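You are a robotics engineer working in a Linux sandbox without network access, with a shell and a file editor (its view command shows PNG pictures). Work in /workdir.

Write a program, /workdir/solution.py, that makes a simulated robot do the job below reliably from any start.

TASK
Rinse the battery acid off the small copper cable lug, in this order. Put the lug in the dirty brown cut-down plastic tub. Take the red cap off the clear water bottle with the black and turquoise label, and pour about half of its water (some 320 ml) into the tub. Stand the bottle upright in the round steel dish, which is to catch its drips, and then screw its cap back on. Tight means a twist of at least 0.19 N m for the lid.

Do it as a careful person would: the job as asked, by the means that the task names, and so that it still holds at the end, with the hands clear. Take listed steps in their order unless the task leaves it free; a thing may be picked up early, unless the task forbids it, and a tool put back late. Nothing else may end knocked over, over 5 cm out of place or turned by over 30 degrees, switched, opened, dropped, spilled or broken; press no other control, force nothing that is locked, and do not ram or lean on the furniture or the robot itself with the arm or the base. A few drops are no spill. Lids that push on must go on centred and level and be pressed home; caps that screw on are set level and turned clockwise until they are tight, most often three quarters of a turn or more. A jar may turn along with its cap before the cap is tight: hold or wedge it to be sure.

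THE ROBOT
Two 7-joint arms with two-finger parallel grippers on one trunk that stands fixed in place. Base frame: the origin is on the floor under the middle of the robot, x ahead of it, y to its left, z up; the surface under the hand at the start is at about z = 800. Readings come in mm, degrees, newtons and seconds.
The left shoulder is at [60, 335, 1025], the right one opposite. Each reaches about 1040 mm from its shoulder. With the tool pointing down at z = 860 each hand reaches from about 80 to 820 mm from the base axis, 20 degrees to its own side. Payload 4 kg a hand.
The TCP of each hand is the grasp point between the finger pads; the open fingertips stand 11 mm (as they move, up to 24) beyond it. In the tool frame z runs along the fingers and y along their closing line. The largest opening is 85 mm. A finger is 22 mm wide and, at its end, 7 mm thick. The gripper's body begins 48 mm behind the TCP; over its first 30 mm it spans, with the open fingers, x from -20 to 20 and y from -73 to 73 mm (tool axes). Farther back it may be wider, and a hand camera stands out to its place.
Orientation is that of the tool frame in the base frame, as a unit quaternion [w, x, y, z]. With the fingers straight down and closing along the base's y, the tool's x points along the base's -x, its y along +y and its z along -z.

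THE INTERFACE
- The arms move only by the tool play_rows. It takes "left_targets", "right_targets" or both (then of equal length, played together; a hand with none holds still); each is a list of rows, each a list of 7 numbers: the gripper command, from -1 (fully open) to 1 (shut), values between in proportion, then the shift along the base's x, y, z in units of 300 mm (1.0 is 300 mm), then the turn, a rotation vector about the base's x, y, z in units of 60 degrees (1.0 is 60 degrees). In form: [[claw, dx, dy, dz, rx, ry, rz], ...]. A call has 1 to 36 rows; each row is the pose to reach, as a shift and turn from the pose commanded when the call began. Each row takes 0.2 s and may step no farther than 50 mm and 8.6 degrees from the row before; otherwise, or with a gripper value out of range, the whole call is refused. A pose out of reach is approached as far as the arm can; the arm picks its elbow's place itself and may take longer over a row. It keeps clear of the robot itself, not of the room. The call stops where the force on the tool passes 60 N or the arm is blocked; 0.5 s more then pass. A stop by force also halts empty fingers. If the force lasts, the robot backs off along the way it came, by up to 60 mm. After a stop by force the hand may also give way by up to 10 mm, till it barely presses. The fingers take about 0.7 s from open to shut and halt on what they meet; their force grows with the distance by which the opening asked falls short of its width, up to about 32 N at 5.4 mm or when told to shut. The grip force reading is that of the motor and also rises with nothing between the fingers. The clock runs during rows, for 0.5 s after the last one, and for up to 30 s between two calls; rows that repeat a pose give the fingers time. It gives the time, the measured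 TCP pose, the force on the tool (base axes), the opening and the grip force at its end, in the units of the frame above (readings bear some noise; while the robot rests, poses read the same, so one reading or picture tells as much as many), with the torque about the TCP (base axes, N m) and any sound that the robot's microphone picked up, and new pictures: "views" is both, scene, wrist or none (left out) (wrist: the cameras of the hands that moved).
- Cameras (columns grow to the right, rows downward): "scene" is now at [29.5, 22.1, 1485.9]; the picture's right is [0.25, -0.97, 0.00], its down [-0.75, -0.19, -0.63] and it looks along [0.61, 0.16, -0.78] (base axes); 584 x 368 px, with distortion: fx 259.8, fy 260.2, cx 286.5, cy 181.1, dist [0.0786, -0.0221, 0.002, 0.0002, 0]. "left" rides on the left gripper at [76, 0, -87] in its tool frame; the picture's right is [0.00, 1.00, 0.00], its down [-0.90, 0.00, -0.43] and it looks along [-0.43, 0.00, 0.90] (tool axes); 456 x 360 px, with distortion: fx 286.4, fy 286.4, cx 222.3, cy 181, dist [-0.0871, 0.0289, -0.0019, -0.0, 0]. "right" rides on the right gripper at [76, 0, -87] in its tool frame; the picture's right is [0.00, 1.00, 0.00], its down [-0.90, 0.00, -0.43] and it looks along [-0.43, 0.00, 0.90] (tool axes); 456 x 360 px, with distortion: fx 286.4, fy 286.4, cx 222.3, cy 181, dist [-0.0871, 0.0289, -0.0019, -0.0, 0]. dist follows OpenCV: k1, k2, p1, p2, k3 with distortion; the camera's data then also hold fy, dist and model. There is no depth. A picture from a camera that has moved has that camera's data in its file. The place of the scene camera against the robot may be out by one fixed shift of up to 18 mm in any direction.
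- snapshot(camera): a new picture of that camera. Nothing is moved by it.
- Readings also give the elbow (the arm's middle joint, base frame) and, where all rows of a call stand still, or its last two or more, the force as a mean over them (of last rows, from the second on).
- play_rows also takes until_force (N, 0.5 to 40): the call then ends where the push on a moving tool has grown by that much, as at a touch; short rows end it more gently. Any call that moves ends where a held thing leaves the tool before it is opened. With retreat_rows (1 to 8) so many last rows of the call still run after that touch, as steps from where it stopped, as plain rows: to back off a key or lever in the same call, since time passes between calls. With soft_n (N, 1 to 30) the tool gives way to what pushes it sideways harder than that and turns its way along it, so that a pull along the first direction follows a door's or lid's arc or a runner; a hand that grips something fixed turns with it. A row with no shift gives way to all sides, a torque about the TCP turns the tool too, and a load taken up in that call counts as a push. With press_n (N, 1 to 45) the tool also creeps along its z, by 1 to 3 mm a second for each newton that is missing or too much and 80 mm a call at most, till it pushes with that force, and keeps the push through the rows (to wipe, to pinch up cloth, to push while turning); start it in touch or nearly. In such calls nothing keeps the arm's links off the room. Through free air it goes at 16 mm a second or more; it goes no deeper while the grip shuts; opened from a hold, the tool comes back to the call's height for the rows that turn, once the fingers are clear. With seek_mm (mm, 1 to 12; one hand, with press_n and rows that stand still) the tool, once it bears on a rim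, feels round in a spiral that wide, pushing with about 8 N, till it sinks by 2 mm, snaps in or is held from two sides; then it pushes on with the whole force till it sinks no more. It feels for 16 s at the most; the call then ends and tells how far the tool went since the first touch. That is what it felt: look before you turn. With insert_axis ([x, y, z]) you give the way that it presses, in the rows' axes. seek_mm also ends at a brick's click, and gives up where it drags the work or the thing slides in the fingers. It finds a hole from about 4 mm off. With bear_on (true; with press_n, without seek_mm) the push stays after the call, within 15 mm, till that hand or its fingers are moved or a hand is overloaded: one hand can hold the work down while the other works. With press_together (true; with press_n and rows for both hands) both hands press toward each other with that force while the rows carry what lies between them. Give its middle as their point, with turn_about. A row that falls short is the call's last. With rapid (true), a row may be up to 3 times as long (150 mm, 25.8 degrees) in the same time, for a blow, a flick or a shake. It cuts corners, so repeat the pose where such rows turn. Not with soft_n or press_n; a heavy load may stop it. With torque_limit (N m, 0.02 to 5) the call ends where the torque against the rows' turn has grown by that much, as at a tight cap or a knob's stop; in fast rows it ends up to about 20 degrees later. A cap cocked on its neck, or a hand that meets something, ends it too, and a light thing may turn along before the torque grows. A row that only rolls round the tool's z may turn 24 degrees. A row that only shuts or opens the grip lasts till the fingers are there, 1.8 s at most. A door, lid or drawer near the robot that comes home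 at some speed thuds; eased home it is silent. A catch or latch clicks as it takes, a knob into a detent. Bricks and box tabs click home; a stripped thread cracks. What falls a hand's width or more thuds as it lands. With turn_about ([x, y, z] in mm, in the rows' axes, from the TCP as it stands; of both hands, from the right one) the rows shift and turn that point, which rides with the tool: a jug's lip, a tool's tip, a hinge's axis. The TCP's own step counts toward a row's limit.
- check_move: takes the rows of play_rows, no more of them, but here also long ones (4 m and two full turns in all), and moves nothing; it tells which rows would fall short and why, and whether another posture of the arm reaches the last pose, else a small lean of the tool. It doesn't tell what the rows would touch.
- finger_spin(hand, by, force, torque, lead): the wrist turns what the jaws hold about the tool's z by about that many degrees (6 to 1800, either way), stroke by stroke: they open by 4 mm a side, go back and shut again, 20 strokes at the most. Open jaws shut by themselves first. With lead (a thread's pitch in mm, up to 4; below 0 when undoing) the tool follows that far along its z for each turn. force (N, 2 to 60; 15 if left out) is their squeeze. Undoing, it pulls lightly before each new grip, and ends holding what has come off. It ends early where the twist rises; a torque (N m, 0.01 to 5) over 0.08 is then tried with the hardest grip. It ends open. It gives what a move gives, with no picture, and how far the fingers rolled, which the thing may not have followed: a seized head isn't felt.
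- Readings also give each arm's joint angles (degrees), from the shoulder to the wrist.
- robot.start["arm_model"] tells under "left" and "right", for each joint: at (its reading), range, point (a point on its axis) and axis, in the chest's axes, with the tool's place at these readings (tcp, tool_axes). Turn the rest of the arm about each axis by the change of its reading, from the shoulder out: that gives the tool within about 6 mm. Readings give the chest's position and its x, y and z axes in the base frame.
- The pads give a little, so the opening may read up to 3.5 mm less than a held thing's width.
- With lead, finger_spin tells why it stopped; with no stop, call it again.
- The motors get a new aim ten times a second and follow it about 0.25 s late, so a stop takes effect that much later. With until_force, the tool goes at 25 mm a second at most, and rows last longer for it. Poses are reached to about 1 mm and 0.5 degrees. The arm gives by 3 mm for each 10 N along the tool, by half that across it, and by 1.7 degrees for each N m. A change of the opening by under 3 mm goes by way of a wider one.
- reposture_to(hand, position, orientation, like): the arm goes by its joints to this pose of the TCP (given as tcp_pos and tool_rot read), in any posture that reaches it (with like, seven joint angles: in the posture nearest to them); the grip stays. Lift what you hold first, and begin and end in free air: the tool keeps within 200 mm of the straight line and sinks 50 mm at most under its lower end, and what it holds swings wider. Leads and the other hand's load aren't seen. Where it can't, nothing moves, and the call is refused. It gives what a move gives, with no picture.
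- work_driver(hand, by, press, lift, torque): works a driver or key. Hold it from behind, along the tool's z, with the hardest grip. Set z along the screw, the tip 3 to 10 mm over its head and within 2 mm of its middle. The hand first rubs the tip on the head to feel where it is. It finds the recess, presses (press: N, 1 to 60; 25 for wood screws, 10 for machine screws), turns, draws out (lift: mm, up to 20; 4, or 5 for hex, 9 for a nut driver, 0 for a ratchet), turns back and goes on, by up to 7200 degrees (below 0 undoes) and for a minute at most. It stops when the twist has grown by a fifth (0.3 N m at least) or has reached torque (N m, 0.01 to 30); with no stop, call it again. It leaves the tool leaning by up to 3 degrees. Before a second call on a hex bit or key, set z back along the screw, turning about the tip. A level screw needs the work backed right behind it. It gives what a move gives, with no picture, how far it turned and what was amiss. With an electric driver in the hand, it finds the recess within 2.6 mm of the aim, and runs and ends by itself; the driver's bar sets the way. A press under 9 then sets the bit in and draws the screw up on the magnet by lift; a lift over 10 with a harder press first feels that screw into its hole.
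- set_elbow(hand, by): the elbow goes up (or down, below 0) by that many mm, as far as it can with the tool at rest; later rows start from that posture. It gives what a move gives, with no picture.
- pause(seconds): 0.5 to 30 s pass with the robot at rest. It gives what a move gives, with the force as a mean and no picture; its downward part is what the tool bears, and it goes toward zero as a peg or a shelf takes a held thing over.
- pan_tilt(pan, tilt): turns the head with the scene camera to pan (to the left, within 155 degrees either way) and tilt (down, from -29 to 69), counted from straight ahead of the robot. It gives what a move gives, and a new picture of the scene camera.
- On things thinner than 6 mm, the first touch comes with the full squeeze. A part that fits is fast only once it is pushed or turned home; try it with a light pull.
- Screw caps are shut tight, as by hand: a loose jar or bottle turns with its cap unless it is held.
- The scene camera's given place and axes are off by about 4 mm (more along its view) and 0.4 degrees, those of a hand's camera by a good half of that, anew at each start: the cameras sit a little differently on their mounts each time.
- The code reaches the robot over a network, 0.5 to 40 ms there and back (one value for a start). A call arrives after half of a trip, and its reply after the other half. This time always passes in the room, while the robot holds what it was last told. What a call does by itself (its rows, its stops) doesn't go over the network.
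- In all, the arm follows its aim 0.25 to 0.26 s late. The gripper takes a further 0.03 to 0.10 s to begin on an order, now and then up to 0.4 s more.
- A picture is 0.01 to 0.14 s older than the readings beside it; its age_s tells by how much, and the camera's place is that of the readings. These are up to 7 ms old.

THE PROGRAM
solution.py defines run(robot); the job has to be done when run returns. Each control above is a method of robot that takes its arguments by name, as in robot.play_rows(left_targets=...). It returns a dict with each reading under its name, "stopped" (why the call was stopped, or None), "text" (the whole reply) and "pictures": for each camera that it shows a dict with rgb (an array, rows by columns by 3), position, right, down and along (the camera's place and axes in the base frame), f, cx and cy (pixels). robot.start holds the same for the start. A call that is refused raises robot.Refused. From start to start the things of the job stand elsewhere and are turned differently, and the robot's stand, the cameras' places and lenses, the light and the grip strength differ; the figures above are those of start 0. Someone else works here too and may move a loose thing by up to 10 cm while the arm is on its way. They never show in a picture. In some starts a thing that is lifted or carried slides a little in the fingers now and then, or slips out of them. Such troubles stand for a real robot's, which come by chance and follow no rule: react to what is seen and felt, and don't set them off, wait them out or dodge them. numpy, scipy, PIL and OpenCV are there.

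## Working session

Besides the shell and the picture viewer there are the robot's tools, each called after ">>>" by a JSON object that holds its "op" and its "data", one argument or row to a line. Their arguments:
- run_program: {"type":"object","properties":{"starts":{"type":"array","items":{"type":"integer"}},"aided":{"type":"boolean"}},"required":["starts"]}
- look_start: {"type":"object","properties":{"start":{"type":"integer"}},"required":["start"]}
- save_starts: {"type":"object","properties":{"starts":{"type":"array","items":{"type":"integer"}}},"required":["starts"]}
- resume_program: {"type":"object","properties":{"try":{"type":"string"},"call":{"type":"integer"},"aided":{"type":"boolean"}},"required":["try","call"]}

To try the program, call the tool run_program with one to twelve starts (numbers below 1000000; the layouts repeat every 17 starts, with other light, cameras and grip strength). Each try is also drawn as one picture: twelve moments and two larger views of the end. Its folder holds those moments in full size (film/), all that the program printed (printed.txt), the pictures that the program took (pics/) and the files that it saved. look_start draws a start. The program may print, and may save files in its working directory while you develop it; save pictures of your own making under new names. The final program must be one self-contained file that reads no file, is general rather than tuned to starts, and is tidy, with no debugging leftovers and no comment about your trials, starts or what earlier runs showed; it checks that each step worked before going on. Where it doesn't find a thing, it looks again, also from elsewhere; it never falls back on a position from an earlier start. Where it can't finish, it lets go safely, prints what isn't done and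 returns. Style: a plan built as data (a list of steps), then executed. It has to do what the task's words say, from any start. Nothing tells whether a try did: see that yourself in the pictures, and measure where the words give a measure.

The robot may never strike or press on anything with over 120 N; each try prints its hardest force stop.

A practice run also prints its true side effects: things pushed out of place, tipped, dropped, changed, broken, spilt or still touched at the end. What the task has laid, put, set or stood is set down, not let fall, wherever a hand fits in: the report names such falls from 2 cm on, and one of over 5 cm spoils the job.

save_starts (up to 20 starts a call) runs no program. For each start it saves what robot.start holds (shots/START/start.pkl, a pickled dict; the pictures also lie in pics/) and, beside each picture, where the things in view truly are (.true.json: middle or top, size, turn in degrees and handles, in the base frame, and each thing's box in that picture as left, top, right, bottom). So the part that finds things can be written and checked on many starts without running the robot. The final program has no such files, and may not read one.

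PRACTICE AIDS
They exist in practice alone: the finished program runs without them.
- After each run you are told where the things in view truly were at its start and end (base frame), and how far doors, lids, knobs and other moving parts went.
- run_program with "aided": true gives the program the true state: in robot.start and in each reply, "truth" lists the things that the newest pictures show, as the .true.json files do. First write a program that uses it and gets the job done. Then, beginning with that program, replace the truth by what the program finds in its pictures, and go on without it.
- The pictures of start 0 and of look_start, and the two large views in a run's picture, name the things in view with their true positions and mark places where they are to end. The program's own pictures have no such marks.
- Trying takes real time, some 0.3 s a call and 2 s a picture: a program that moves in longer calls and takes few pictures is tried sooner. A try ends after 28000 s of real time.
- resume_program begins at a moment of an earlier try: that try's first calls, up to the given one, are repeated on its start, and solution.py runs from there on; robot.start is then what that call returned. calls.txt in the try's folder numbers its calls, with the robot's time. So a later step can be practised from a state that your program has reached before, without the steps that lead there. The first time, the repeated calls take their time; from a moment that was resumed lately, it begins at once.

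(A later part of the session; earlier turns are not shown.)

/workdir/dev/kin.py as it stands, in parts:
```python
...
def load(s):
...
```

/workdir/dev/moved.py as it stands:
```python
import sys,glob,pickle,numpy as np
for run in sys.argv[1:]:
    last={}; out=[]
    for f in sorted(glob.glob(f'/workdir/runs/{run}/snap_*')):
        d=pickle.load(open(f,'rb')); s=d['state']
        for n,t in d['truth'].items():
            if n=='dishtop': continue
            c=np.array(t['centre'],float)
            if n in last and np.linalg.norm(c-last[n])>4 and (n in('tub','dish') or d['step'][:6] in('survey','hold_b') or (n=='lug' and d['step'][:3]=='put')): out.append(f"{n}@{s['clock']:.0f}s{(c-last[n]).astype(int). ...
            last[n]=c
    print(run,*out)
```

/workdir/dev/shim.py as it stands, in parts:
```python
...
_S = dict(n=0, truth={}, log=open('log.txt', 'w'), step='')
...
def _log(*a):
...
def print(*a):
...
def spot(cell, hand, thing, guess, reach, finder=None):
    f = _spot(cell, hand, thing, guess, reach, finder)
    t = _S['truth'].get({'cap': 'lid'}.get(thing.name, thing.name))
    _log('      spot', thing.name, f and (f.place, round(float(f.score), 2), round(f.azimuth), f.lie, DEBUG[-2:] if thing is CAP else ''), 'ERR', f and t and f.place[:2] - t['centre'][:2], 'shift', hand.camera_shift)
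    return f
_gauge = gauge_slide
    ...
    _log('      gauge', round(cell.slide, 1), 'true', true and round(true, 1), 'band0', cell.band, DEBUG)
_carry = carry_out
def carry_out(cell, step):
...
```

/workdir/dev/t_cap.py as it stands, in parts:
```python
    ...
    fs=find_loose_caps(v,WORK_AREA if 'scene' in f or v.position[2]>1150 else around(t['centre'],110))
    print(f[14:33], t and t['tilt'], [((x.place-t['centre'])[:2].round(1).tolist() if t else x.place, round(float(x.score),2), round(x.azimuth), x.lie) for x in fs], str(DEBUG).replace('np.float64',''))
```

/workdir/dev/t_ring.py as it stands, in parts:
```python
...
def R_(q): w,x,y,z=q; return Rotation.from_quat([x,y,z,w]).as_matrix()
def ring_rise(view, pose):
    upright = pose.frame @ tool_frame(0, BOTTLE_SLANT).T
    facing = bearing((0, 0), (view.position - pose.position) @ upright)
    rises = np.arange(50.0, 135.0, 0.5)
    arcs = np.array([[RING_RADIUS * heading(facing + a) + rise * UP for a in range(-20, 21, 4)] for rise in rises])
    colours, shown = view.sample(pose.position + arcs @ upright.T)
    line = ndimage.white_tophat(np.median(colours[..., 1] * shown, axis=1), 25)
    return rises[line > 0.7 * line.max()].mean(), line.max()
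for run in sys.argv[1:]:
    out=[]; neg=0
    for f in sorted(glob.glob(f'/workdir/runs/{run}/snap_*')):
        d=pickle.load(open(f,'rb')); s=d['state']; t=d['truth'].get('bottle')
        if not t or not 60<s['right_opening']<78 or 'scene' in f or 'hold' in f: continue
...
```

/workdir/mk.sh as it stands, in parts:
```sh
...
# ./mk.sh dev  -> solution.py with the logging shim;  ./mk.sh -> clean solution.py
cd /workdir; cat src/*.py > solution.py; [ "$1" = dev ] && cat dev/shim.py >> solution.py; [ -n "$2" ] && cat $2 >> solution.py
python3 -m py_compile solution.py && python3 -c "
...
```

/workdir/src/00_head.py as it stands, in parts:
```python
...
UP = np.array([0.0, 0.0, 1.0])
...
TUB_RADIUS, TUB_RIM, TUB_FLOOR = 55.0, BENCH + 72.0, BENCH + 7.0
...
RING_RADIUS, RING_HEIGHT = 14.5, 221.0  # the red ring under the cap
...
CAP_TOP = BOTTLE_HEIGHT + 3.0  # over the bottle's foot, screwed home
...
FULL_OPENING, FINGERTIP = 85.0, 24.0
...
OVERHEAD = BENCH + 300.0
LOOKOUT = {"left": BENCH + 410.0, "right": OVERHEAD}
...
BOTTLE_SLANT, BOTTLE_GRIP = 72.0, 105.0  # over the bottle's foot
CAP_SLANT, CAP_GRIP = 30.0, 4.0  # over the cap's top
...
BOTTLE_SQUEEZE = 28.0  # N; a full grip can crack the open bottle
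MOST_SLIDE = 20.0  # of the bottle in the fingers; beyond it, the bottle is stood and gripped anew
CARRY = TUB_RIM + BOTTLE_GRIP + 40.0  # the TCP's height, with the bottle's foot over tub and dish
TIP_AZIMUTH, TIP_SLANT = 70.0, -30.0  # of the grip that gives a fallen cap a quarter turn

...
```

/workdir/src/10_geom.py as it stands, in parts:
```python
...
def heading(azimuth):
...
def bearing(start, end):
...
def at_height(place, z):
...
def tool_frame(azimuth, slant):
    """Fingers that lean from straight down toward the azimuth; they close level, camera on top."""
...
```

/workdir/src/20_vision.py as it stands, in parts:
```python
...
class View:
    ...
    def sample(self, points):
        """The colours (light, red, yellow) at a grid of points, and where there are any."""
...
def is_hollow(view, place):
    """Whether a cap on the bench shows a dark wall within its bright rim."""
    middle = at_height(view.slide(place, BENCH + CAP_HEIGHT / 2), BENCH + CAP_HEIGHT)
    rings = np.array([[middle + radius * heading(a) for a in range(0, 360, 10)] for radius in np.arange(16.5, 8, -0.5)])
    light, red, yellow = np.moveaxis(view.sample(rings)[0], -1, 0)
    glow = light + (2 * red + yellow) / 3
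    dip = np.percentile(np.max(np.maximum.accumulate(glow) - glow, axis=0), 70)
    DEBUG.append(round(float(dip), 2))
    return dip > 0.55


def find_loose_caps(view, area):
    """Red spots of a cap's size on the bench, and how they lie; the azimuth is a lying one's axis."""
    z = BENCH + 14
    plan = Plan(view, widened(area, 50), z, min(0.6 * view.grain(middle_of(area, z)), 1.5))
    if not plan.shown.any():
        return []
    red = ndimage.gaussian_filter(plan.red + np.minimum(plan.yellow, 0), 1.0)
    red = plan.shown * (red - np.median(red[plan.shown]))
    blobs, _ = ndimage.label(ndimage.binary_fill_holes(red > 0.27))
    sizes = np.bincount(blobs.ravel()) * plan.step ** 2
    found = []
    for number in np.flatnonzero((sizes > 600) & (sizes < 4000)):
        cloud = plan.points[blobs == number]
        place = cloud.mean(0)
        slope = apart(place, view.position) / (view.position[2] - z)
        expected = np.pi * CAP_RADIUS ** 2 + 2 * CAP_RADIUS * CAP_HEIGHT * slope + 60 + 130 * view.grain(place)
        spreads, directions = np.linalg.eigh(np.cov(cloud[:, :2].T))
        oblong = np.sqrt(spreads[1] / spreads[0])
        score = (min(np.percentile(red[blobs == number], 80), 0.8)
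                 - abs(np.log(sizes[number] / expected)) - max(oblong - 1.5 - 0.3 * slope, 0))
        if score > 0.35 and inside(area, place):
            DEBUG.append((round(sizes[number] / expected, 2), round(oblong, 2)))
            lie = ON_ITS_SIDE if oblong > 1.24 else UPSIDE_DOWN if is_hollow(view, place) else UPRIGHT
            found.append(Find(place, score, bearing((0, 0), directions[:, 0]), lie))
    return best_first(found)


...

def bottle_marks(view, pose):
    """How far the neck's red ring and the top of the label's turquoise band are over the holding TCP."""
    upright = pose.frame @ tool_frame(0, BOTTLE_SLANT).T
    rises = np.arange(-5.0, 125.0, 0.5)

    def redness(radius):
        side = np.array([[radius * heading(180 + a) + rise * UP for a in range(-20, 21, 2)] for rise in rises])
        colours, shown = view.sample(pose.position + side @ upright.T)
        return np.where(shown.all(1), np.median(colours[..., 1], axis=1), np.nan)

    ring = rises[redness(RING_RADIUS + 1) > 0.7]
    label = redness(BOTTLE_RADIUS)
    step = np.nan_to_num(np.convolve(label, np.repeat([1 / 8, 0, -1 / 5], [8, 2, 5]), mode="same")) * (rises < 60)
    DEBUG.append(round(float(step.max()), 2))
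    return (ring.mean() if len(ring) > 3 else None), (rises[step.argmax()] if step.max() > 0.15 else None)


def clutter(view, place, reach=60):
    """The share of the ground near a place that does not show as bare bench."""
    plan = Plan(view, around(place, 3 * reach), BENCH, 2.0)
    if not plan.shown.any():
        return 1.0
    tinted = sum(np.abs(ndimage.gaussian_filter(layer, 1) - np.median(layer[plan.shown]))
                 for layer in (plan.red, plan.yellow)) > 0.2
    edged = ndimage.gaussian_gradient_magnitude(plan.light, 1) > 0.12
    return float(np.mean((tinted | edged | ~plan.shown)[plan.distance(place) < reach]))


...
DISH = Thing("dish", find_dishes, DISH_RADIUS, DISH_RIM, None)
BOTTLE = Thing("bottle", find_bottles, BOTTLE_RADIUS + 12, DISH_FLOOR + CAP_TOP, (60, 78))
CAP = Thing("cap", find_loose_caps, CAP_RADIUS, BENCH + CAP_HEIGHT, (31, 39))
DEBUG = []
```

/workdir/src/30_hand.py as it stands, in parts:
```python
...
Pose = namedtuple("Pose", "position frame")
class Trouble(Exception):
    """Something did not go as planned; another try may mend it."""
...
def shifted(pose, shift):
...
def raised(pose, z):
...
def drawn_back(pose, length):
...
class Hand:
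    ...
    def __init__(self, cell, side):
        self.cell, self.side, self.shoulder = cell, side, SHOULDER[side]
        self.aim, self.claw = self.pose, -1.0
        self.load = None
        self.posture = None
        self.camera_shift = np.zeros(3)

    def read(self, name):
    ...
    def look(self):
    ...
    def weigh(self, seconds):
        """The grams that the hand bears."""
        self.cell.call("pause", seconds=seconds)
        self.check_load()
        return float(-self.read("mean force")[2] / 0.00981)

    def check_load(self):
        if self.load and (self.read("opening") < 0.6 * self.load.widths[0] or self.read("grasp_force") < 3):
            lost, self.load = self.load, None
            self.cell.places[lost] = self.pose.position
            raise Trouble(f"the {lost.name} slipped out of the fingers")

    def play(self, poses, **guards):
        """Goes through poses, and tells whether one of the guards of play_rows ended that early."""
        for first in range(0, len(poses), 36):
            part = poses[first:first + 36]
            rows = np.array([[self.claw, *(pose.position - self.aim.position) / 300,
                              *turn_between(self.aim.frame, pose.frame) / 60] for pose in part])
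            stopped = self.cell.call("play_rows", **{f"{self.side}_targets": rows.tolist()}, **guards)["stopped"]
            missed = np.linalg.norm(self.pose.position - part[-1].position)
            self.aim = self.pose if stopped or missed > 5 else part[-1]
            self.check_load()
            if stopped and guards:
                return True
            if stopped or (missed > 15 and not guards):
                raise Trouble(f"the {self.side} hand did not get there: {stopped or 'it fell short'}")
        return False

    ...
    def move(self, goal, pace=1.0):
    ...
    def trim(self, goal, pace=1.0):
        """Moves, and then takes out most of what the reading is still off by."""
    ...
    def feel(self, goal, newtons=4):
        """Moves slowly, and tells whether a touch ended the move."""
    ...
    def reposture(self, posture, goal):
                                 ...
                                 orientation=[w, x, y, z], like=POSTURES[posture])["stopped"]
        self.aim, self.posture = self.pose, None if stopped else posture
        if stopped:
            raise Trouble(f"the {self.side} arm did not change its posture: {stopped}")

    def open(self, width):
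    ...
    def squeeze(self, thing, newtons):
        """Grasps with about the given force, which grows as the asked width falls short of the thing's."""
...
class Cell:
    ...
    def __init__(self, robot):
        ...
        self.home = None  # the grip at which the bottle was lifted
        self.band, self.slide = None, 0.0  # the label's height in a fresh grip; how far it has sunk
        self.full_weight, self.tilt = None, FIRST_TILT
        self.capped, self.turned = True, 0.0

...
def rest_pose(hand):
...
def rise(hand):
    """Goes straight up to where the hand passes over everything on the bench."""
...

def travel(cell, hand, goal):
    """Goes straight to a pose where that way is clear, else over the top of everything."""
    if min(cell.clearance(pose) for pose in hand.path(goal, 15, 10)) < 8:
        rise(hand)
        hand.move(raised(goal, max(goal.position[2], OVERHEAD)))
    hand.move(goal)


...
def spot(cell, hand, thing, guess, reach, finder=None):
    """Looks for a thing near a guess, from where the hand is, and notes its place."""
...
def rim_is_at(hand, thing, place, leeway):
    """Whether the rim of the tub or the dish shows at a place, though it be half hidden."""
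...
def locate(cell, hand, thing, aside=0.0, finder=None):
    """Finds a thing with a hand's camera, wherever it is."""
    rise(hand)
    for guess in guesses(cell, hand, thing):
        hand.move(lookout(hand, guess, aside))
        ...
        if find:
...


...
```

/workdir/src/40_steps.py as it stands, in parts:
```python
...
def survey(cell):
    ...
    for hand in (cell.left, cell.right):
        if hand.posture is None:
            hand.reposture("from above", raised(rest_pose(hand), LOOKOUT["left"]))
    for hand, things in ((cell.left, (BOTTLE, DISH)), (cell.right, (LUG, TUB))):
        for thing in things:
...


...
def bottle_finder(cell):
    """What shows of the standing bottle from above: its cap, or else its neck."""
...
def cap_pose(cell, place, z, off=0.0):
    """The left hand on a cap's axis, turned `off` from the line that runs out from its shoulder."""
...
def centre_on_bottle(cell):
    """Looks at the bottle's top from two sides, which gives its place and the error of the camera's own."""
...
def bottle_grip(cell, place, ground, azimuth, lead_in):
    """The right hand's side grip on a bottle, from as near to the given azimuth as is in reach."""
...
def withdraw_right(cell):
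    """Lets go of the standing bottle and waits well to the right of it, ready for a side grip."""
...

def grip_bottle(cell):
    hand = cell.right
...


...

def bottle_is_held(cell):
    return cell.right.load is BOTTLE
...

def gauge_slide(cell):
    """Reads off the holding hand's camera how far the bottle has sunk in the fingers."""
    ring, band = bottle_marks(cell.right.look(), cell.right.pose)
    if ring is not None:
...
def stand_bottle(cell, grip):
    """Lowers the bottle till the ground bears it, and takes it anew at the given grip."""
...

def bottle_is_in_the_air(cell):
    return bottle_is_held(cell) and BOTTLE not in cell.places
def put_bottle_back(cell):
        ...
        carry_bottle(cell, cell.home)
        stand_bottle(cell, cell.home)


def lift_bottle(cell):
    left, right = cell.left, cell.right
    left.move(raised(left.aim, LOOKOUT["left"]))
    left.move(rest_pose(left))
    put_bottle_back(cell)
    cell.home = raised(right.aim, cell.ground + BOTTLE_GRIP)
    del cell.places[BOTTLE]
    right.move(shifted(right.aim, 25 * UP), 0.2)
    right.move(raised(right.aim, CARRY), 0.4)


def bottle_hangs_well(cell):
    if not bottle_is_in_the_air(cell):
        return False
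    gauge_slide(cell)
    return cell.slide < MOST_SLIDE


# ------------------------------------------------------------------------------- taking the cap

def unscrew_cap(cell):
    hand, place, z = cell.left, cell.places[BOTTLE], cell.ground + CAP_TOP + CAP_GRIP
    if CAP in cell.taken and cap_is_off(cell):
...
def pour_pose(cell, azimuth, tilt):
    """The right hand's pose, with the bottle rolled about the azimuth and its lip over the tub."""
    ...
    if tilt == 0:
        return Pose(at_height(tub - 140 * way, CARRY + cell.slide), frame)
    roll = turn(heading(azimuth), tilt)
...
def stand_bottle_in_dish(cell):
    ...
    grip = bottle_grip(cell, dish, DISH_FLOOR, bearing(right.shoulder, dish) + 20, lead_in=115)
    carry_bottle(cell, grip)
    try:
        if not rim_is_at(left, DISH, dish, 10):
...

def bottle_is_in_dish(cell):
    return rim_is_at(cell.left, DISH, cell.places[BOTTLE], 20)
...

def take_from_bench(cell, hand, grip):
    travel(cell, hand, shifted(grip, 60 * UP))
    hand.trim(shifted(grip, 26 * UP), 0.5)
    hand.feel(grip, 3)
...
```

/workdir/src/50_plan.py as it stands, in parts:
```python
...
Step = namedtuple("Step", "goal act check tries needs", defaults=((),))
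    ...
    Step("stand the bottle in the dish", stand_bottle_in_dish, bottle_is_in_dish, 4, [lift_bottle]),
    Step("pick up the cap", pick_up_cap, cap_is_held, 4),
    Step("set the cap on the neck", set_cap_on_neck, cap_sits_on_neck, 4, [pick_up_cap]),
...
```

```bash
cd /workdir && cp -r src dev/src_v2 && python3 - <<'EOF'
import re
def sub(f, old, new):
    s=open(f).read(); assert s.count(old)==1, (f, old, s.count(old)); open(f,'w').write(s.replace(old,new))
def between(f, a, b, new):
    s=open(f).read(); i=s.index(a); j=s.index(b,i); open(f,'w').write(s[:i]+new+s[j:])
H,V,A,S,P=('src/00_head.py','src/20_vision.py','src/30_hand.py','src/40_steps.py','src/50_plan.py')
sub(H,'''MOST_SLIDE = 20.0  # of the bottle in the fingers; beyond it, the bottle is stood and gripped anew
CARRY = TUB_RIM + BOTTLE_GRIP + 40.0  # the TCP's height, with the bottle's foot over tub and dish
''','''MOST_SLIDE = 25.0  # of the bottle in the fingers; from there on, the holding hand's camera sees its ring
CARRY = TUB_RIM + BOTTLE_GRIP + MOST_SLIDE + 25.0  # the TCP's height, with the foot over tub and dish
''')
between(V,'def bottle_marks','def clutter','''def ring_rise(view, pose):
    """How far along the held bottle its neck's red ring is from the TCP, if it shows."""
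    upright = pose.frame @ tool_frame(0, BOTTLE_SLANT).T
    facing = bearing((0, 0), (view.position - pose.position) @ upright)
    rises = np.arange(50.0, 135.0, 0.5)
    arcs = np.array([[RING_RADIUS * heading(facing + a) + rise * UP for a in range(-20, 21, 4)] for rise in rises])
    colours, shown = view.sample(pose.position + arcs @ upright.T)
    line = ndimage.white_tophat(np.median(colours[..., 1] * shown, axis=1), 25)
    return rises[line > 0.7 * line.max()].mean() if line.max() > 0.55 else None


''')
sub(V,'    DEBUG.append(round(float(dip), 2))\n','')
sub(V,'            DEBUG.append((round(sizes[number] / expected, 2), round(oblong, 2)))\n','')
sub(V,'DEBUG = []\n','')
between(A,'    def check_load','    def play','''    def check_load(self, stopped=None):
        met_nothing = self.read("opening") < (1 - self.claw) / 2 * FULL_OPENING + 2.5
        if self.load and (met_nothing or "left the tool" in (stopped or "")):
            lost, self.load = self.load, None
            self.cell.places[lost] = self.pose.position
            raise Trouble(f"the {lost.name} slipped out of the fingers")

''')
sub(A,'''            self.check_load()
            if stopped and guards:
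                return True
            if stopped or (missed > 15 and not guards):
''','''            self.check_load(stopped)
            if stopped and guards:
                return True
            if stopped or (missed > 15 and not guards):
                self.wound_up = True
''')
sub(A,'''        self.posture = None
''','''        self.posture, self.wound_up = None, False
''')
sub(A,'''        self.aim, self.posture = self.pose, None if stopped else posture
''','''        self.aim, self.posture, self.wound_up = self.pose, posture, bool(stopped)
''')
sub(A,'''        self.band, self.slide = None, 0.0  # the label's height in a fresh grip; how far it has sunk
''','''        self.slide = 0.0  # how far the bottle is known to have sunk in the fingers
''')
sub(A,'''def travel(cell''','''def unwind(hand):
    """Rises, and takes the posture for work from above if the joints may have wound away from it."""
    rise(hand)
    if hand.wound_up or hand.posture != "from above":
        hand.move(raised(hand.aim, max(hand.aim.position[2], OVERHEAD + 50)))
        hand.reposture("from above", raised(rest_pose(hand), LOOKOUT["left"]))


def travel(cell''')
sub(A,'''    """Finds a thing with a hand's camera, wherever it is."""
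    rise(hand)
''','''    """Finds a thing with a hand's camera, wherever it is."""
    unwind(hand)
''')
sub(S,'''        if hand.posture is None:
            hand.reposture("from above", raised(rest_pose(hand), LOOKOUT["left"]))
''','''        unwind(hand)
''')
between(S,'def grip_bottle','def bottle_is_held','''def approach_bottle(cell):
    """Brings the right hand's open fingers round the bottle, while the left camera watches it stay put."""
    left, right = cell.left, cell.right
    withdraw_right(cell)
    centre_on_bottle(cell)
    place = cell.places[BOTTLE]
    grip = bottle_grip(cell, place, cell.ground, 70, lead_in=170)
    for way_left in (170, 110, 65):
        right.trim(drawn_back(grip, way_left), 1.0 if way_left > 100 else 0.5)
        if not spot(cell, left, BOTTLE, place, 5, bottle_finder(cell)):
            raise Trouble("the bottle is not where it was")
    right.move(grip, 0.5)


def hold_bottle(cell):
    left, right = cell.left, cell.right
    rise(left)
    left.open(FULL_OPENING)
    if np.linalg.norm(at_height(cell.places[BOTTLE], cell.ground + BOTTLE_GRIP) - right.aim.position) < 5:
        left.move(cap_pose(cell, right.aim.position, cell.ground + CAP_TOP + 64))
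    else:
        approach_bottle(cell)
    if spot(cell, left, BOTTLE, right.aim.position, 25, bottle_finder(cell)):
        right.trim(Pose(at_height(cell.places[BOTTLE], cell.ground + BOTTLE_GRIP), right.aim.frame), 0.5)
        right.squeeze(BOTTLE, BOTTLE_SQUEEZE)
        cell.slide = 0.0
    if not (bottle_is_held(cell) and spot(cell, left, BOTTLE, right.pose.position, 8, bottle_finder(cell))):
        withdraw_right(cell)
        raise Trouble("the bottle does not stand in the middle of the grip")


''')
between(S,'def gauge_slide','def bottle_is_in_the_air','''def gauge_slide(cell, hand):
    """Reads off a hand's camera how far the bottle has sunk in the fingers."""
    ring = ring_rise(hand.look(), cell.right.pose)
    if ring is not None:
        cell.slide = max(RING_HEIGHT - BOTTLE_GRIP - ring, 0.0)


def carry_bottle(cell, goal):
    """Takes the upright bottle to over a pose, high enough to pass the tub and the dish."""
    hand = cell.right
    for pose in (hand.aim, goal):
        hand.move(raised(pose, CARRY + max(cell.slide - MOST_SLIDE, 0)), 0.6)
    gauge_slide(cell, hand)


def lower_bottle(cell, grip):
    """Lowers the bottle till its foot touches twice at one height, and checks that this is the ground's."""
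    hand, touches = cell.right, [np.inf]
    hand.move(shifted(grip, (max(cell.slide, MOST_SLIDE) + 35) * UP), 0.5)
    while hand.feel(shifted(grip, -15 * UP), 3.5):
        touches.append(hand.pose.position[2] - grip.position[2])
        if touches[-2] - touches[-1] < 3:
            gauge_slide(cell, hand)
            if touches[-1] < max(cell.slide, MOST_SLIDE) + 10:
                return
            break
    raise Trouble("the bottle's foot did not come down where it should")


def release_bottle(cell, grip):
    cell.right.open(FULL_OPENING)
    cell.places[BOTTLE] = grip.position
    cell.right.move(grip, 0.5)


''')
sub(S,'''        stand_bottle(cell, cell.home)
''','''        lower_bottle(cell, cell.home)
        release_bottle(cell, cell.home)
''')
between(S,'def lift_bottle','# ------------------------------------------------------------------------------- taking','''def lift_bottle(cell):
    left, right = cell.left, cell.right
    if bottle_is_in_the_air(cell):
        left.move(rest_pose(left))
        put_bottle_back(cell)
        hold_bottle(cell)
    left.move(raised(left.aim, LOOKOUT["left"]))
    left.move(rest_pose(left))
    cell.home = raised(right.aim, cell.ground + BOTTLE_GRIP)
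    del cell.places[BOTTLE]
    right.move(shifted(right.aim, 25 * UP), 0.2)
    right.move(raised(right.aim, CARRY), 0.4)


def bottle_hangs_well(cell):
    if not bottle_is_in_the_air(cell):
        return False
    gauge_slide(cell, cell.right)
    return cell.slide < MOST_SLIDE


''')
sub(S,'''        return Pose(at_height(tub - 140 * way, CARRY + cell.slide), frame)''','''        return Pose(at_height(tub - 140 * way, CARRY), frame)''')
sub(S,'''        gauge_slide(cell)
        right.move(pour_pose(cell, azimuth, 60), 0.4)
''','''        gauge_slide(cell, left)
        if cell.slide > MOST_SLIDE:
            raise Trouble("the bottle has slid in the fingers")
        right.move(pour_pose(cell, azimuth, 60), 0.4)
''')
between(S,'''    carry_bottle(cell, grip)
    try:''','def bottle_is_in_dish','''    try:
        for approach in (carry_bottle, lower_bottle):
            approach(cell, grip)
            if not rim_is_at(left, DISH, dish, 10):
                raise Trouble("the dish is not where it was")
    except Trouble:
        if bottle_is_in_the_air(cell):
            carry_bottle(cell, drawn_back(grip, 150))
        raise
    release_bottle(cell, grip)


''')
sub(S,'''    take_from_bench(cell, hand, grip)
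    frame =''','''    take_from_bench(cell, hand, grip)
    hand.wound_up = True
    frame =''')
sub(P,'''    Step("pick up the cap"''','''    Step("steady the bottle", hold_bottle, bottle_is_held, 4),
    Step("pick up the cap"''')
D='dev/shim.py'
sub(D,", f.lie, DEBUG[-2:] if thing is CAP else '')",", f.lie)")
between(D,'def gauge_slide','_carry =','''def gauge_slide(cell, hand):
    _gauge(cell, hand); t = _S['truth'].get('bottle'); r = cell.right.pose
    true = t and 16 - (tool_frame(0, 72) @ r.frame.T @ (np.array(t['centre']) - r.position))[2]
    _log('      gauge', hand.side, round(cell.slide, 1), 'true', true and round(true, 1))
''')
EOF
./mk.sh dev; grep -n 'rise(' src/40_steps.py | wc -l; grep -A12 -m1 'put_lug\|=====' runs/014_start7/log.txt | cut -c1-150 | head -5; sed -n '/cap None/,$p' runs/014_start7/log.txt | grep -v snap | sed -E 's/ F\[[^]]*\] T\[[^]]*\]//; s/np.float64//g; s/ +/ /g' | cut -c1-130 | sed -n 1,60p
```

```text
ok
8
===== find the lug, the tub, the bottle and the dish
   9.3 repost l   p[ 400.3  499.8 1210.3] w85.3/0 e[ -27  308 1436] F[-0.4 -0.3  0.7] T[0.04, 0.0, 0.05] q[-17 -12   8  94   2  68   0]
  17.2 repost r   p[ 400.3 -500.  1210.4] w85.2/0 e[ -24 -311 1436] F[-0.3  0.4  0.4] T[0.01, -0.03, 0.0] q[-17 -12   8  94   2  68   0]
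  17.2 snap 0 left lug [360. -52. 805.] y112.0 t0; tub [ 465. -331.  837.] y51.0 t0; bottle [448. 395. 921.] y-172.0 t0; lid [ 448.  395. 1035.] y-172
[17s/13] survey True
 spot cap None ERR None shift [ 0.8 -0.6 0.4]
 240.1 play_r l 10 p[ 399. 503.4 1209.4] w50.6/0 e[ -7 276 1436] q[-42 -12 -10 94 -6 68 8]
 242.7 play_r l 4 p[ 354.2 416.2 1210.1] w50.6/0 e[ -68 232 1413] q[-39 -22 -10 100 -11 72 14]
 spot cap (array([441.9, 419.6, 814. ]), 0.71, -163, 'upright', [((1.01), (1.01)), 0.31]) ERR [0.9 0.6] shift [ 0.8 -0.6 0.4]
 243.7 play_r r 1 p[620.5 38.9 919.1] w85.3/0 e[ 423 -507 1138] q[-24 76 -69 107 13 -15 63]
 246.2 play_r r 10 p[572. -58.2 954.3] w85.3/0 e[ 352 -602 1162] q[-42 72 -74 118 16 -10 62]
 247.7 play_r r 5 p[ 572.2 -58.9 1098.7] w85.3/0 e[ 286 -585 1272] q[-47 55 -86 112 8 4 52]
 250.1 play_r r 9 p[ 446.7 -291. 1098.8] w85.3/0 e[ 165 -722 1136] q[ -73 76 -102 96 8 68 72]
 253.5 play_r l 13 p[443.1 423.5 889.6] w50.6/0 e[ 202 427 1408] q[-33 24 6 119 -46 48 125]
 spot cap (array([439. , 420.8, 814. ]), 0.72, -112, 'upside down', [((1.09), (1.0)), 1.62]) ERR [-2. 1.8] shift [ 0.8 -0.6 0.4]
 254.4 play_r r 1 p[ 446.9 -291.2 1098.5] w85.3/0 e[ 171 -721 1134] q[ -73 76 -102 96 8 68 72]
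 255.3 play_r r 2 p[ 446.9 -291.2 1098.6] w85.3/0 e[ 171 -721 1134] q[ -73 76 -102 96 8 68 72]
 256.2 play_r r 2 p[ 446.9 -291.2 1098.6] w85.3/0 e[ 171 -721 1134] q[ -73 76 -102 96 8 68 72]
 259.5 play_r l 14 p[440. 423.8 884.4] w50.6/0 e[ 253 276 1394] q[ 19 28 46 112 -25 51 27]
 260.7 play_r l 3 p[438.9 424. 850.3] w50.6/0 e[ 273 277 1385] q[ 16 31 42 114 -29 46 30]
 261.6 play_r l 2 p[439.9 421.9 850.4] w50.6/0 e[ 275 276 1381] q[ 16 31 42 114 -29 46 30]
 263.5 play_r l 7 {'until_force': 3} p[439.3 423.4 824.6] w50.6/0 e[ 292 279 1374] q[ 14 34 39 116 -32 42 33]
 265.4 play_r l 1 p[439.4 423.6 825. ] w34.0/43 e[ 292 277 1373] q[ 14 34 40 116 -32 42 33]
 266.7 play_r l 4 p[439.9 424.2 884. ] w34.0/43 e[ 250 276 1401] q[ 18 27 44 112 -25 50 26]
 269.4 play_r l 11 p[540.8 441.8 869.5] w34.0/43 e[ 345 242 1320] q[ 19 45 55 93 -40 64 -23]
 270.4 play_r l 2 p[540.2 443. 846.4] w34.0/43 e[ 356 241 1310] q[ 18 46 53 95 -42 61 -22]
 272.3 play_r l 7 {'until_force': 3} p[541.1 443.1 825.2] w34.0/43 e[ 365 245 1300] q[ 17 48 52 95 -43 59 -21]
 > stopped in row 7 (left hand): the force on the tool changed by as much as was asked; the commanded pose now lies on the row's l
 273.3 play_r l 1 p[541.1 443.1 825.2] w49.6/0 e[ 365 245 1300] q[ 17 48 52 95 -43 59 -21]
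 274.6 play_r l 4 p[539.6 439.4 889.1] w49.6/0 e[ 334 240 1334] q[ 19 42 55 92 -37 66 -25]
 276.9 play_r l 8 p[ 539.1 440.1 1099.6] w49.6/0 e[ 283 265 1376] q[ 19 32 61 66 -28 96 -35]
 277.6 play_r l 1 p[ 539.2 440.1 1099.3] w49.6/0 e[ 282 263 1374] q[ 19 32 61 66 -28 96 -35]
 280.7 play_r l 13 p[ 445.6 420.1 1209.7] w49.6/0 e[ -7 438 1425] q[ 53 -18 45 94 23 72 -21]
 spot cap (array([542.8, 444.2, 814. ]), 0.71, -46, 'upright', [((1.04), (1.05)), 0.48]) ERR [0.8 0.2] shift [ 0.8 -0.6 0.4]
 283.7 play_r l 12 p[541.9 443.3 888.1] w49.6/0 e[ 154 613 1322] q[106 -46 113 115 44 27 13]
 spot cap (array([539.8, 444.8, 814. ]), 0.73, -89, 'upside down', [((1.08), (1.01)), 1.89]) ERR [-2.2 0.8] shift [ 0.8 -0.6 0.4]
 284.7 play_r r 1 p[ 446.9 -291.2 1098.6] w85.3/0 e[ 171 -721 1134] q[ -73 76 -102 96 8 68 72]
 285.6 play_r r 2 p[ 446.9 -291.2 1098.6] w85.3/0 e[ 171 -721 1134] q[ -73 76 -102 96 8 68 72]
 286.5 play_r r 2 p[ 446.9 -291.2 1098.6] w85.3/0 e[ 171 -721 1134] q[ -73 76 -102 96 8 68 72]
 291.3 play_r l 21 p[541.9 452.2 885. ] w49.6/0 e[ 307 567 1270] q[133 -55 141 69 7 83 -56]
 292.4 play_r l 3 p[542.4 452.7 849.5] w49.6/0 e[ 316 578 1256] q[133 -58 142 71 8 79 -55]
 293.3 play_r l 2 p[542.8 451.5 850.9] w49.6/0 e[ 314 574 1256] q[133 -57 142 71 8 79 -55]
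 295.2 play_r l 7 {'until_force': 3} p[541.7 452.6 823.6] w49.6/0 e[ 320 580 1245] q[134 -59 143 72 8 76 -54]
 296.4 play_r l 1 p[542.2 452.9 825.5] w33.4/44 e[ 319 576 1243] q[134 -59 143 72 8 76 -54]
 297.7 play_r l 4 p[540.7 452.4 885.8] w33.4/44 e[ 304 572 1271] q[133 -55 140 70 7 83 -56]
 301.8 play_r l 17 p[534.3 427.3 869.2] w33.4/44 e[ 390 340 1286] q[ 176 -52 146 115 90 86 -160]
 302.7 play_r l 2 p[534.7 427.9 846.3] w33.4/44 e[ 408 351 1261] q[ 174 -56 143 115 93 89 -163]
 304.6 play_r l 7 {'until_force': 3} p[534.3 427.5 826.2] w33.4/44 e[ 426 379 1222] q[ 170 -63 137 114 97 96 -165]
 > stopped in row 7 (left hand): the force on the tool changed by as much as was asked; the commanded pose now lies on the row's l
 305.8 play_r l 1 p[534.5 426.4 825.8] w49.4/0 e[ 428 376 1221] q[ 170 -63 137 114 97 96 -165]
 307.1 play_r l 4 p[536.1 426.4 886.7] w49.4/0 e[ 398 385 1273] q[ 168 -55 133 114 92 96 -158]
 309.2 play_r l 8 p[ 535.4 425.5 1099.8] w49.4/0 e[ 261 391 1388] q[ 159 -31 120 103 80 99 -127]
 310.0 play_r l 1 p[ 535.3 425.7 1099.7] w49.4/0 e[ 261 391 1388] q[ 159 -31 120 103 80 99 -127]
 313.5 play_r l 13 p[ 441.4 408.6 1209.9] w49.4/0 e[ 84 587 1359] q[ 94 -38 45 94 52 93 -49]
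 spot cap (array([542.9, 438.4, 814. ]), 0.69, -108, 'on its side', [1.89, ((0.9), (1.29))]) ERR [0.9 0.4] shift [ 0.8 -0.6 0.4]
 316.7 play_r l 12 p[543. 436.6 890.3] w49.4/0 e[ 186 726 1105] q[106 -80 75 115 83 70 -17]
 spot cap (array([540.2, 438.3, 814. ]), 0.67, -111, 'on its side', [((0.9), (1.29)), ((0.88), (1.42))]) ERR [-1.8 0.3] shift [ 0.
 317.6 play_r r 1 p[ 446.9 -291.2 1098.5] w85.3/0 e[ 171 -721 1134] q[ -73 76 -102 96 8 68 72]
 318.5 play_r r 2 p[ 446.9 -291.2 1098.5] w85.3/0 e[ 171 -721 1134] q[ -73 76 -102 96 8 68 72]
 319.4 play_r r 2 p[ 446.9 -291.2 1098.5] w85.3/0 e[ 171 -721 1134] q[ -73 76 -102 96 8 68 72]
 324.2 play_r l 21 p[542.3 442.3 885.2] w49.4/0 e[ 290 658 1146] q[123 -74 96 70 43 94 -83]
 325.3 play_r l 3 p[541.8 441.6 849.7] w49.4/0 e[ 292 665 1128] q[123 -77 97 72 46 91 -83]
 326.2 play_r l 2 p[542. 443.7 850.8] w49.4/0 e[ 295 666 1126] q[123 -77 97 72 46 91 -83]
 328.2 play_r l 7 {'until_force': 3} p[541.9 441.5 825.4] w49.4/0 e[ 293 667 1111] q[123 -79 98 73 47 89 -82]
 329.3 play_r l 1 p[542.2 441.9 825.4] w34.5/44 e[ 294 670 1114] q[123 -79 98 73 47 89 -82]
```

```bash
cd /workdir && cat > dev/joints.py <<'EOF'
import sys,re,numpy as np
for run in sys.argv[1:]:
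    for side in 'lr':
        Q=[list(map(int,m.group(1).split())) for l in open(f'/workdir/runs/{run}/log.txt') if re.search(rf' (play_r|repost) {side} ',l) for m in [re.search(r'q\[([^]]*)\]',l)]]
        Q=np.array(Q); print(run,side,' '.join(f'{a}..{b}' for a,b in zip(Q.min(0),Q.max(0))))
EOF
python3 dev/joints.py 014_start{2,5,6,8,11,12} | sort -k2,2 -s; python3 -c "
import pickle; s=pickle.load(open('shots/0/start.pkl','rb')); m=s['arm_model']['left']; print([j['range'] for j in (m['joints'] if 'joints' in m else m.values()) if isinstance(j,dict)])"; grep ' l ' runs/014_start12/log.txt | sed -E 's/.* p\[([^]]*)\].* q\[([^]]*)\]/\1 | \2/; s/ +/ /g' | awk 'NR<=22 || NR%4==0'
```

```text
014_start2 l -25..27 -14..32 -41..16 58..124 -76..37 26..81 -87..128
014_start5 l -60..56 -30..35 -67..63 64..124 -79..30 22..81 -86..130
014_start6 l -40..43 -23..36 -48..76 66..115 -57..35 20..81 -89..108
014_start8 l -22..54 -15..36 -37..40 60..125 -83..38 31..82 -83..133
014_start11 l -39..45 -18..36 -56..45 65..124 -77..40 16..81 -88..129
014_start12 l -47..39 -14..36 -62..45 66..124 -65..37 12..80 -84..119
014_start2 r -72..23 -29..85 -100..6 69..127 -12..19 -19..90 -17..74
014_start5 r -72..29 -12..87 -100..7 52..122 -17..28 -26..97 -65..74
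014_start6 r -72..26 -17..85 -101..7 61..125 -22..23 -50..93 -64..76
014_start8 r -78..0 -15..85 -101..7 74..126 -10..20 -28..88 -75..72
014_start11 r -72..19 -12..85 -101..6 67..123 -12..17 -19..90 -38..73
014_start12 r -72..37 -12..89 -102..8 52..124 -16..20 -15..96 -15..72
[]
 400.5 499.9 1210.3 | -20 -12 6 94 1 68 1
 400.4 499.9 1210.5 | -20 -12 6 94 1 68 1
 436.7 239.7 1209.6 | -3 -11 -12 93 -5 68 6
 513.8 209.2 1110.6 | 8 13 -32 89 37 73 -81
 513.7 208.5 1109.6 | -47 21 -61 88 -7 64 58
 513.6 208.1 1109.7 | -47 21 -61 88 -7 64 58
 513.7 209.8 1075.3 | -47 22 -62 94 -6 58 58
 515. 208.4 1051.4 | -46 24 -61 96 -5 54 58
 514.3 211.4 1049.2 | -46 24 -61 97 -5 53 59
 514.4 211.5 1049.4 | -46 24 -61 97 -5 53 59
 514.6 211.3 1050.6 | 21 14 -14 98 36 62 -84
 514.7 211.3 1050.8 | 21 14 -14 98 36 61 -84
 514.2 209.8 1051.9 | -45 23 -59 97 -7 54 60
 514.5 210.5 1052.1 | -45 23 -59 97 -7 54 60
 514.6 211.3 1053.4 | 22 14 -12 98 36 62 -84
 514.6 211.4 1052.4 | 22 14 -12 98 35 62 -84
 514.2 211. 1052.7 | -44 22 -56 96 -8 54 62
 514.5 211.2 1052.8 | -44 22 -56 96 -8 54 62
 514.3 211. 1054.2 | 22 14 -13 98 36 62 -84
 514. 211.1 1075.2 | 22 12 -13 95 34 65 -81
 514.1 211.2 1098.6 | 21 12 -13 92 33 69 -79
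 510.5 400.6 1099.5 | -25 7 1 97 -29 62 68
508.9 400.6 846.7 | -36 30 -14 123 -60 21 113
 510.2 398. 1101.8 | -24 6 1 97 -28 62 67
 420.9 229.3 1208.3 | -12 -13 -19 94 -9 68 10
 420.5 385.3 1207.9 | -20 -14 -7 96 -4 68 5
507.6 401.1 853.1 | -40 30 -19 122 -52 19 105
 504.6 402.2 1116.7 | -31 6 -6 95 -27 64 66
 674.8 290.8 1094.3 | 13 21 15 79 -10 50 9
 679.2 291.8 1068.9 | 12 23 14 82 -10 47 10
 680.7 290.4 1066.4 | -14 33 -9 66 -23 68 68
 681.3 291.1 1064. | -10 33 -1 66 -28 70 70
 681. 290.4 1064.7 | 6 24 11 81 -20 49 31
 681.8 291. 1064.6 | 2 25 8 79 -23 52 38
 680.2 288.7 1099.7 | 1 24 8 74 -22 58 40
```

```bash
cd /workdir && cat > dev/ed.py <<'EOF'
def sub(f, old, new):
    s=open(f).read(); assert s.count(old)==1, (f, old, s.count(old)); open(f,'w').write(s.replace(old,new))
def between(f, a, b, new):
    s=open(f).read(); assert s.count(a)==1, (f,a,s.count(a)); i=s.index(a); j=s.index(b,i); open(f,'w').write(s[:i]+new+s[j:])
H,V,A,S,P,D=('src/00_head.py','src/20_vision.py','src/30_hand.py','src/40_steps.py','src/50_plan.py','dev/shim.py')
EOF
python3 - <<'EOF'
exec(open('dev/ed.py').read())
sub(A,'''                self.wound_up = True
''','')
sub(A,'''        self.posture, self.wound_up = None, False
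''','''        self.posture = None
''')
sub(A,'''        self.aim, self.posture, self.wound_up = self.pose, posture, bool(stopped)
''','''        self.aim, self.posture = self.pose, None if stopped else posture
''')
between(A,'def unwind','def travel','''def unwind(hand):
    """Brings an arm that works from above back into its posture, if its rolling joints have wound far."""
    if np.abs(hand.read("joint angles")[[0, 2, 4]]).max() > 100:
        spot = at_height(hand.aim.position, max(hand.aim.position[2], OVERHEAD + 50))
        hand.move(Pose(spot, hand.aim.frame))
        hand.reposture("from above", Pose(spot, tool_frame(bearing(hand.shoulder, spot), CAP_SLANT)))


''')
sub(A,'''    """Goes straight to a pose where that way is clear, else over the top of everything."""
''','''    """Goes straight to a pose where that way is clear, else over the top of everything."""
    unwind(hand)
''')
sub(A,'''    unwind(hand)
    for guess''','''    rise(hand)
    unwind(hand)
    for guess''')
sub(S,'''        unwind(hand)
''','''        if hand.posture is None:
            hand.reposture("from above", raised(rest_pose(hand), LOOKOUT["left"]))
''')
sub(S,'    hand.wound_up = True\n','')
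EOF
./mk.sh dev
```

```text
ok
```

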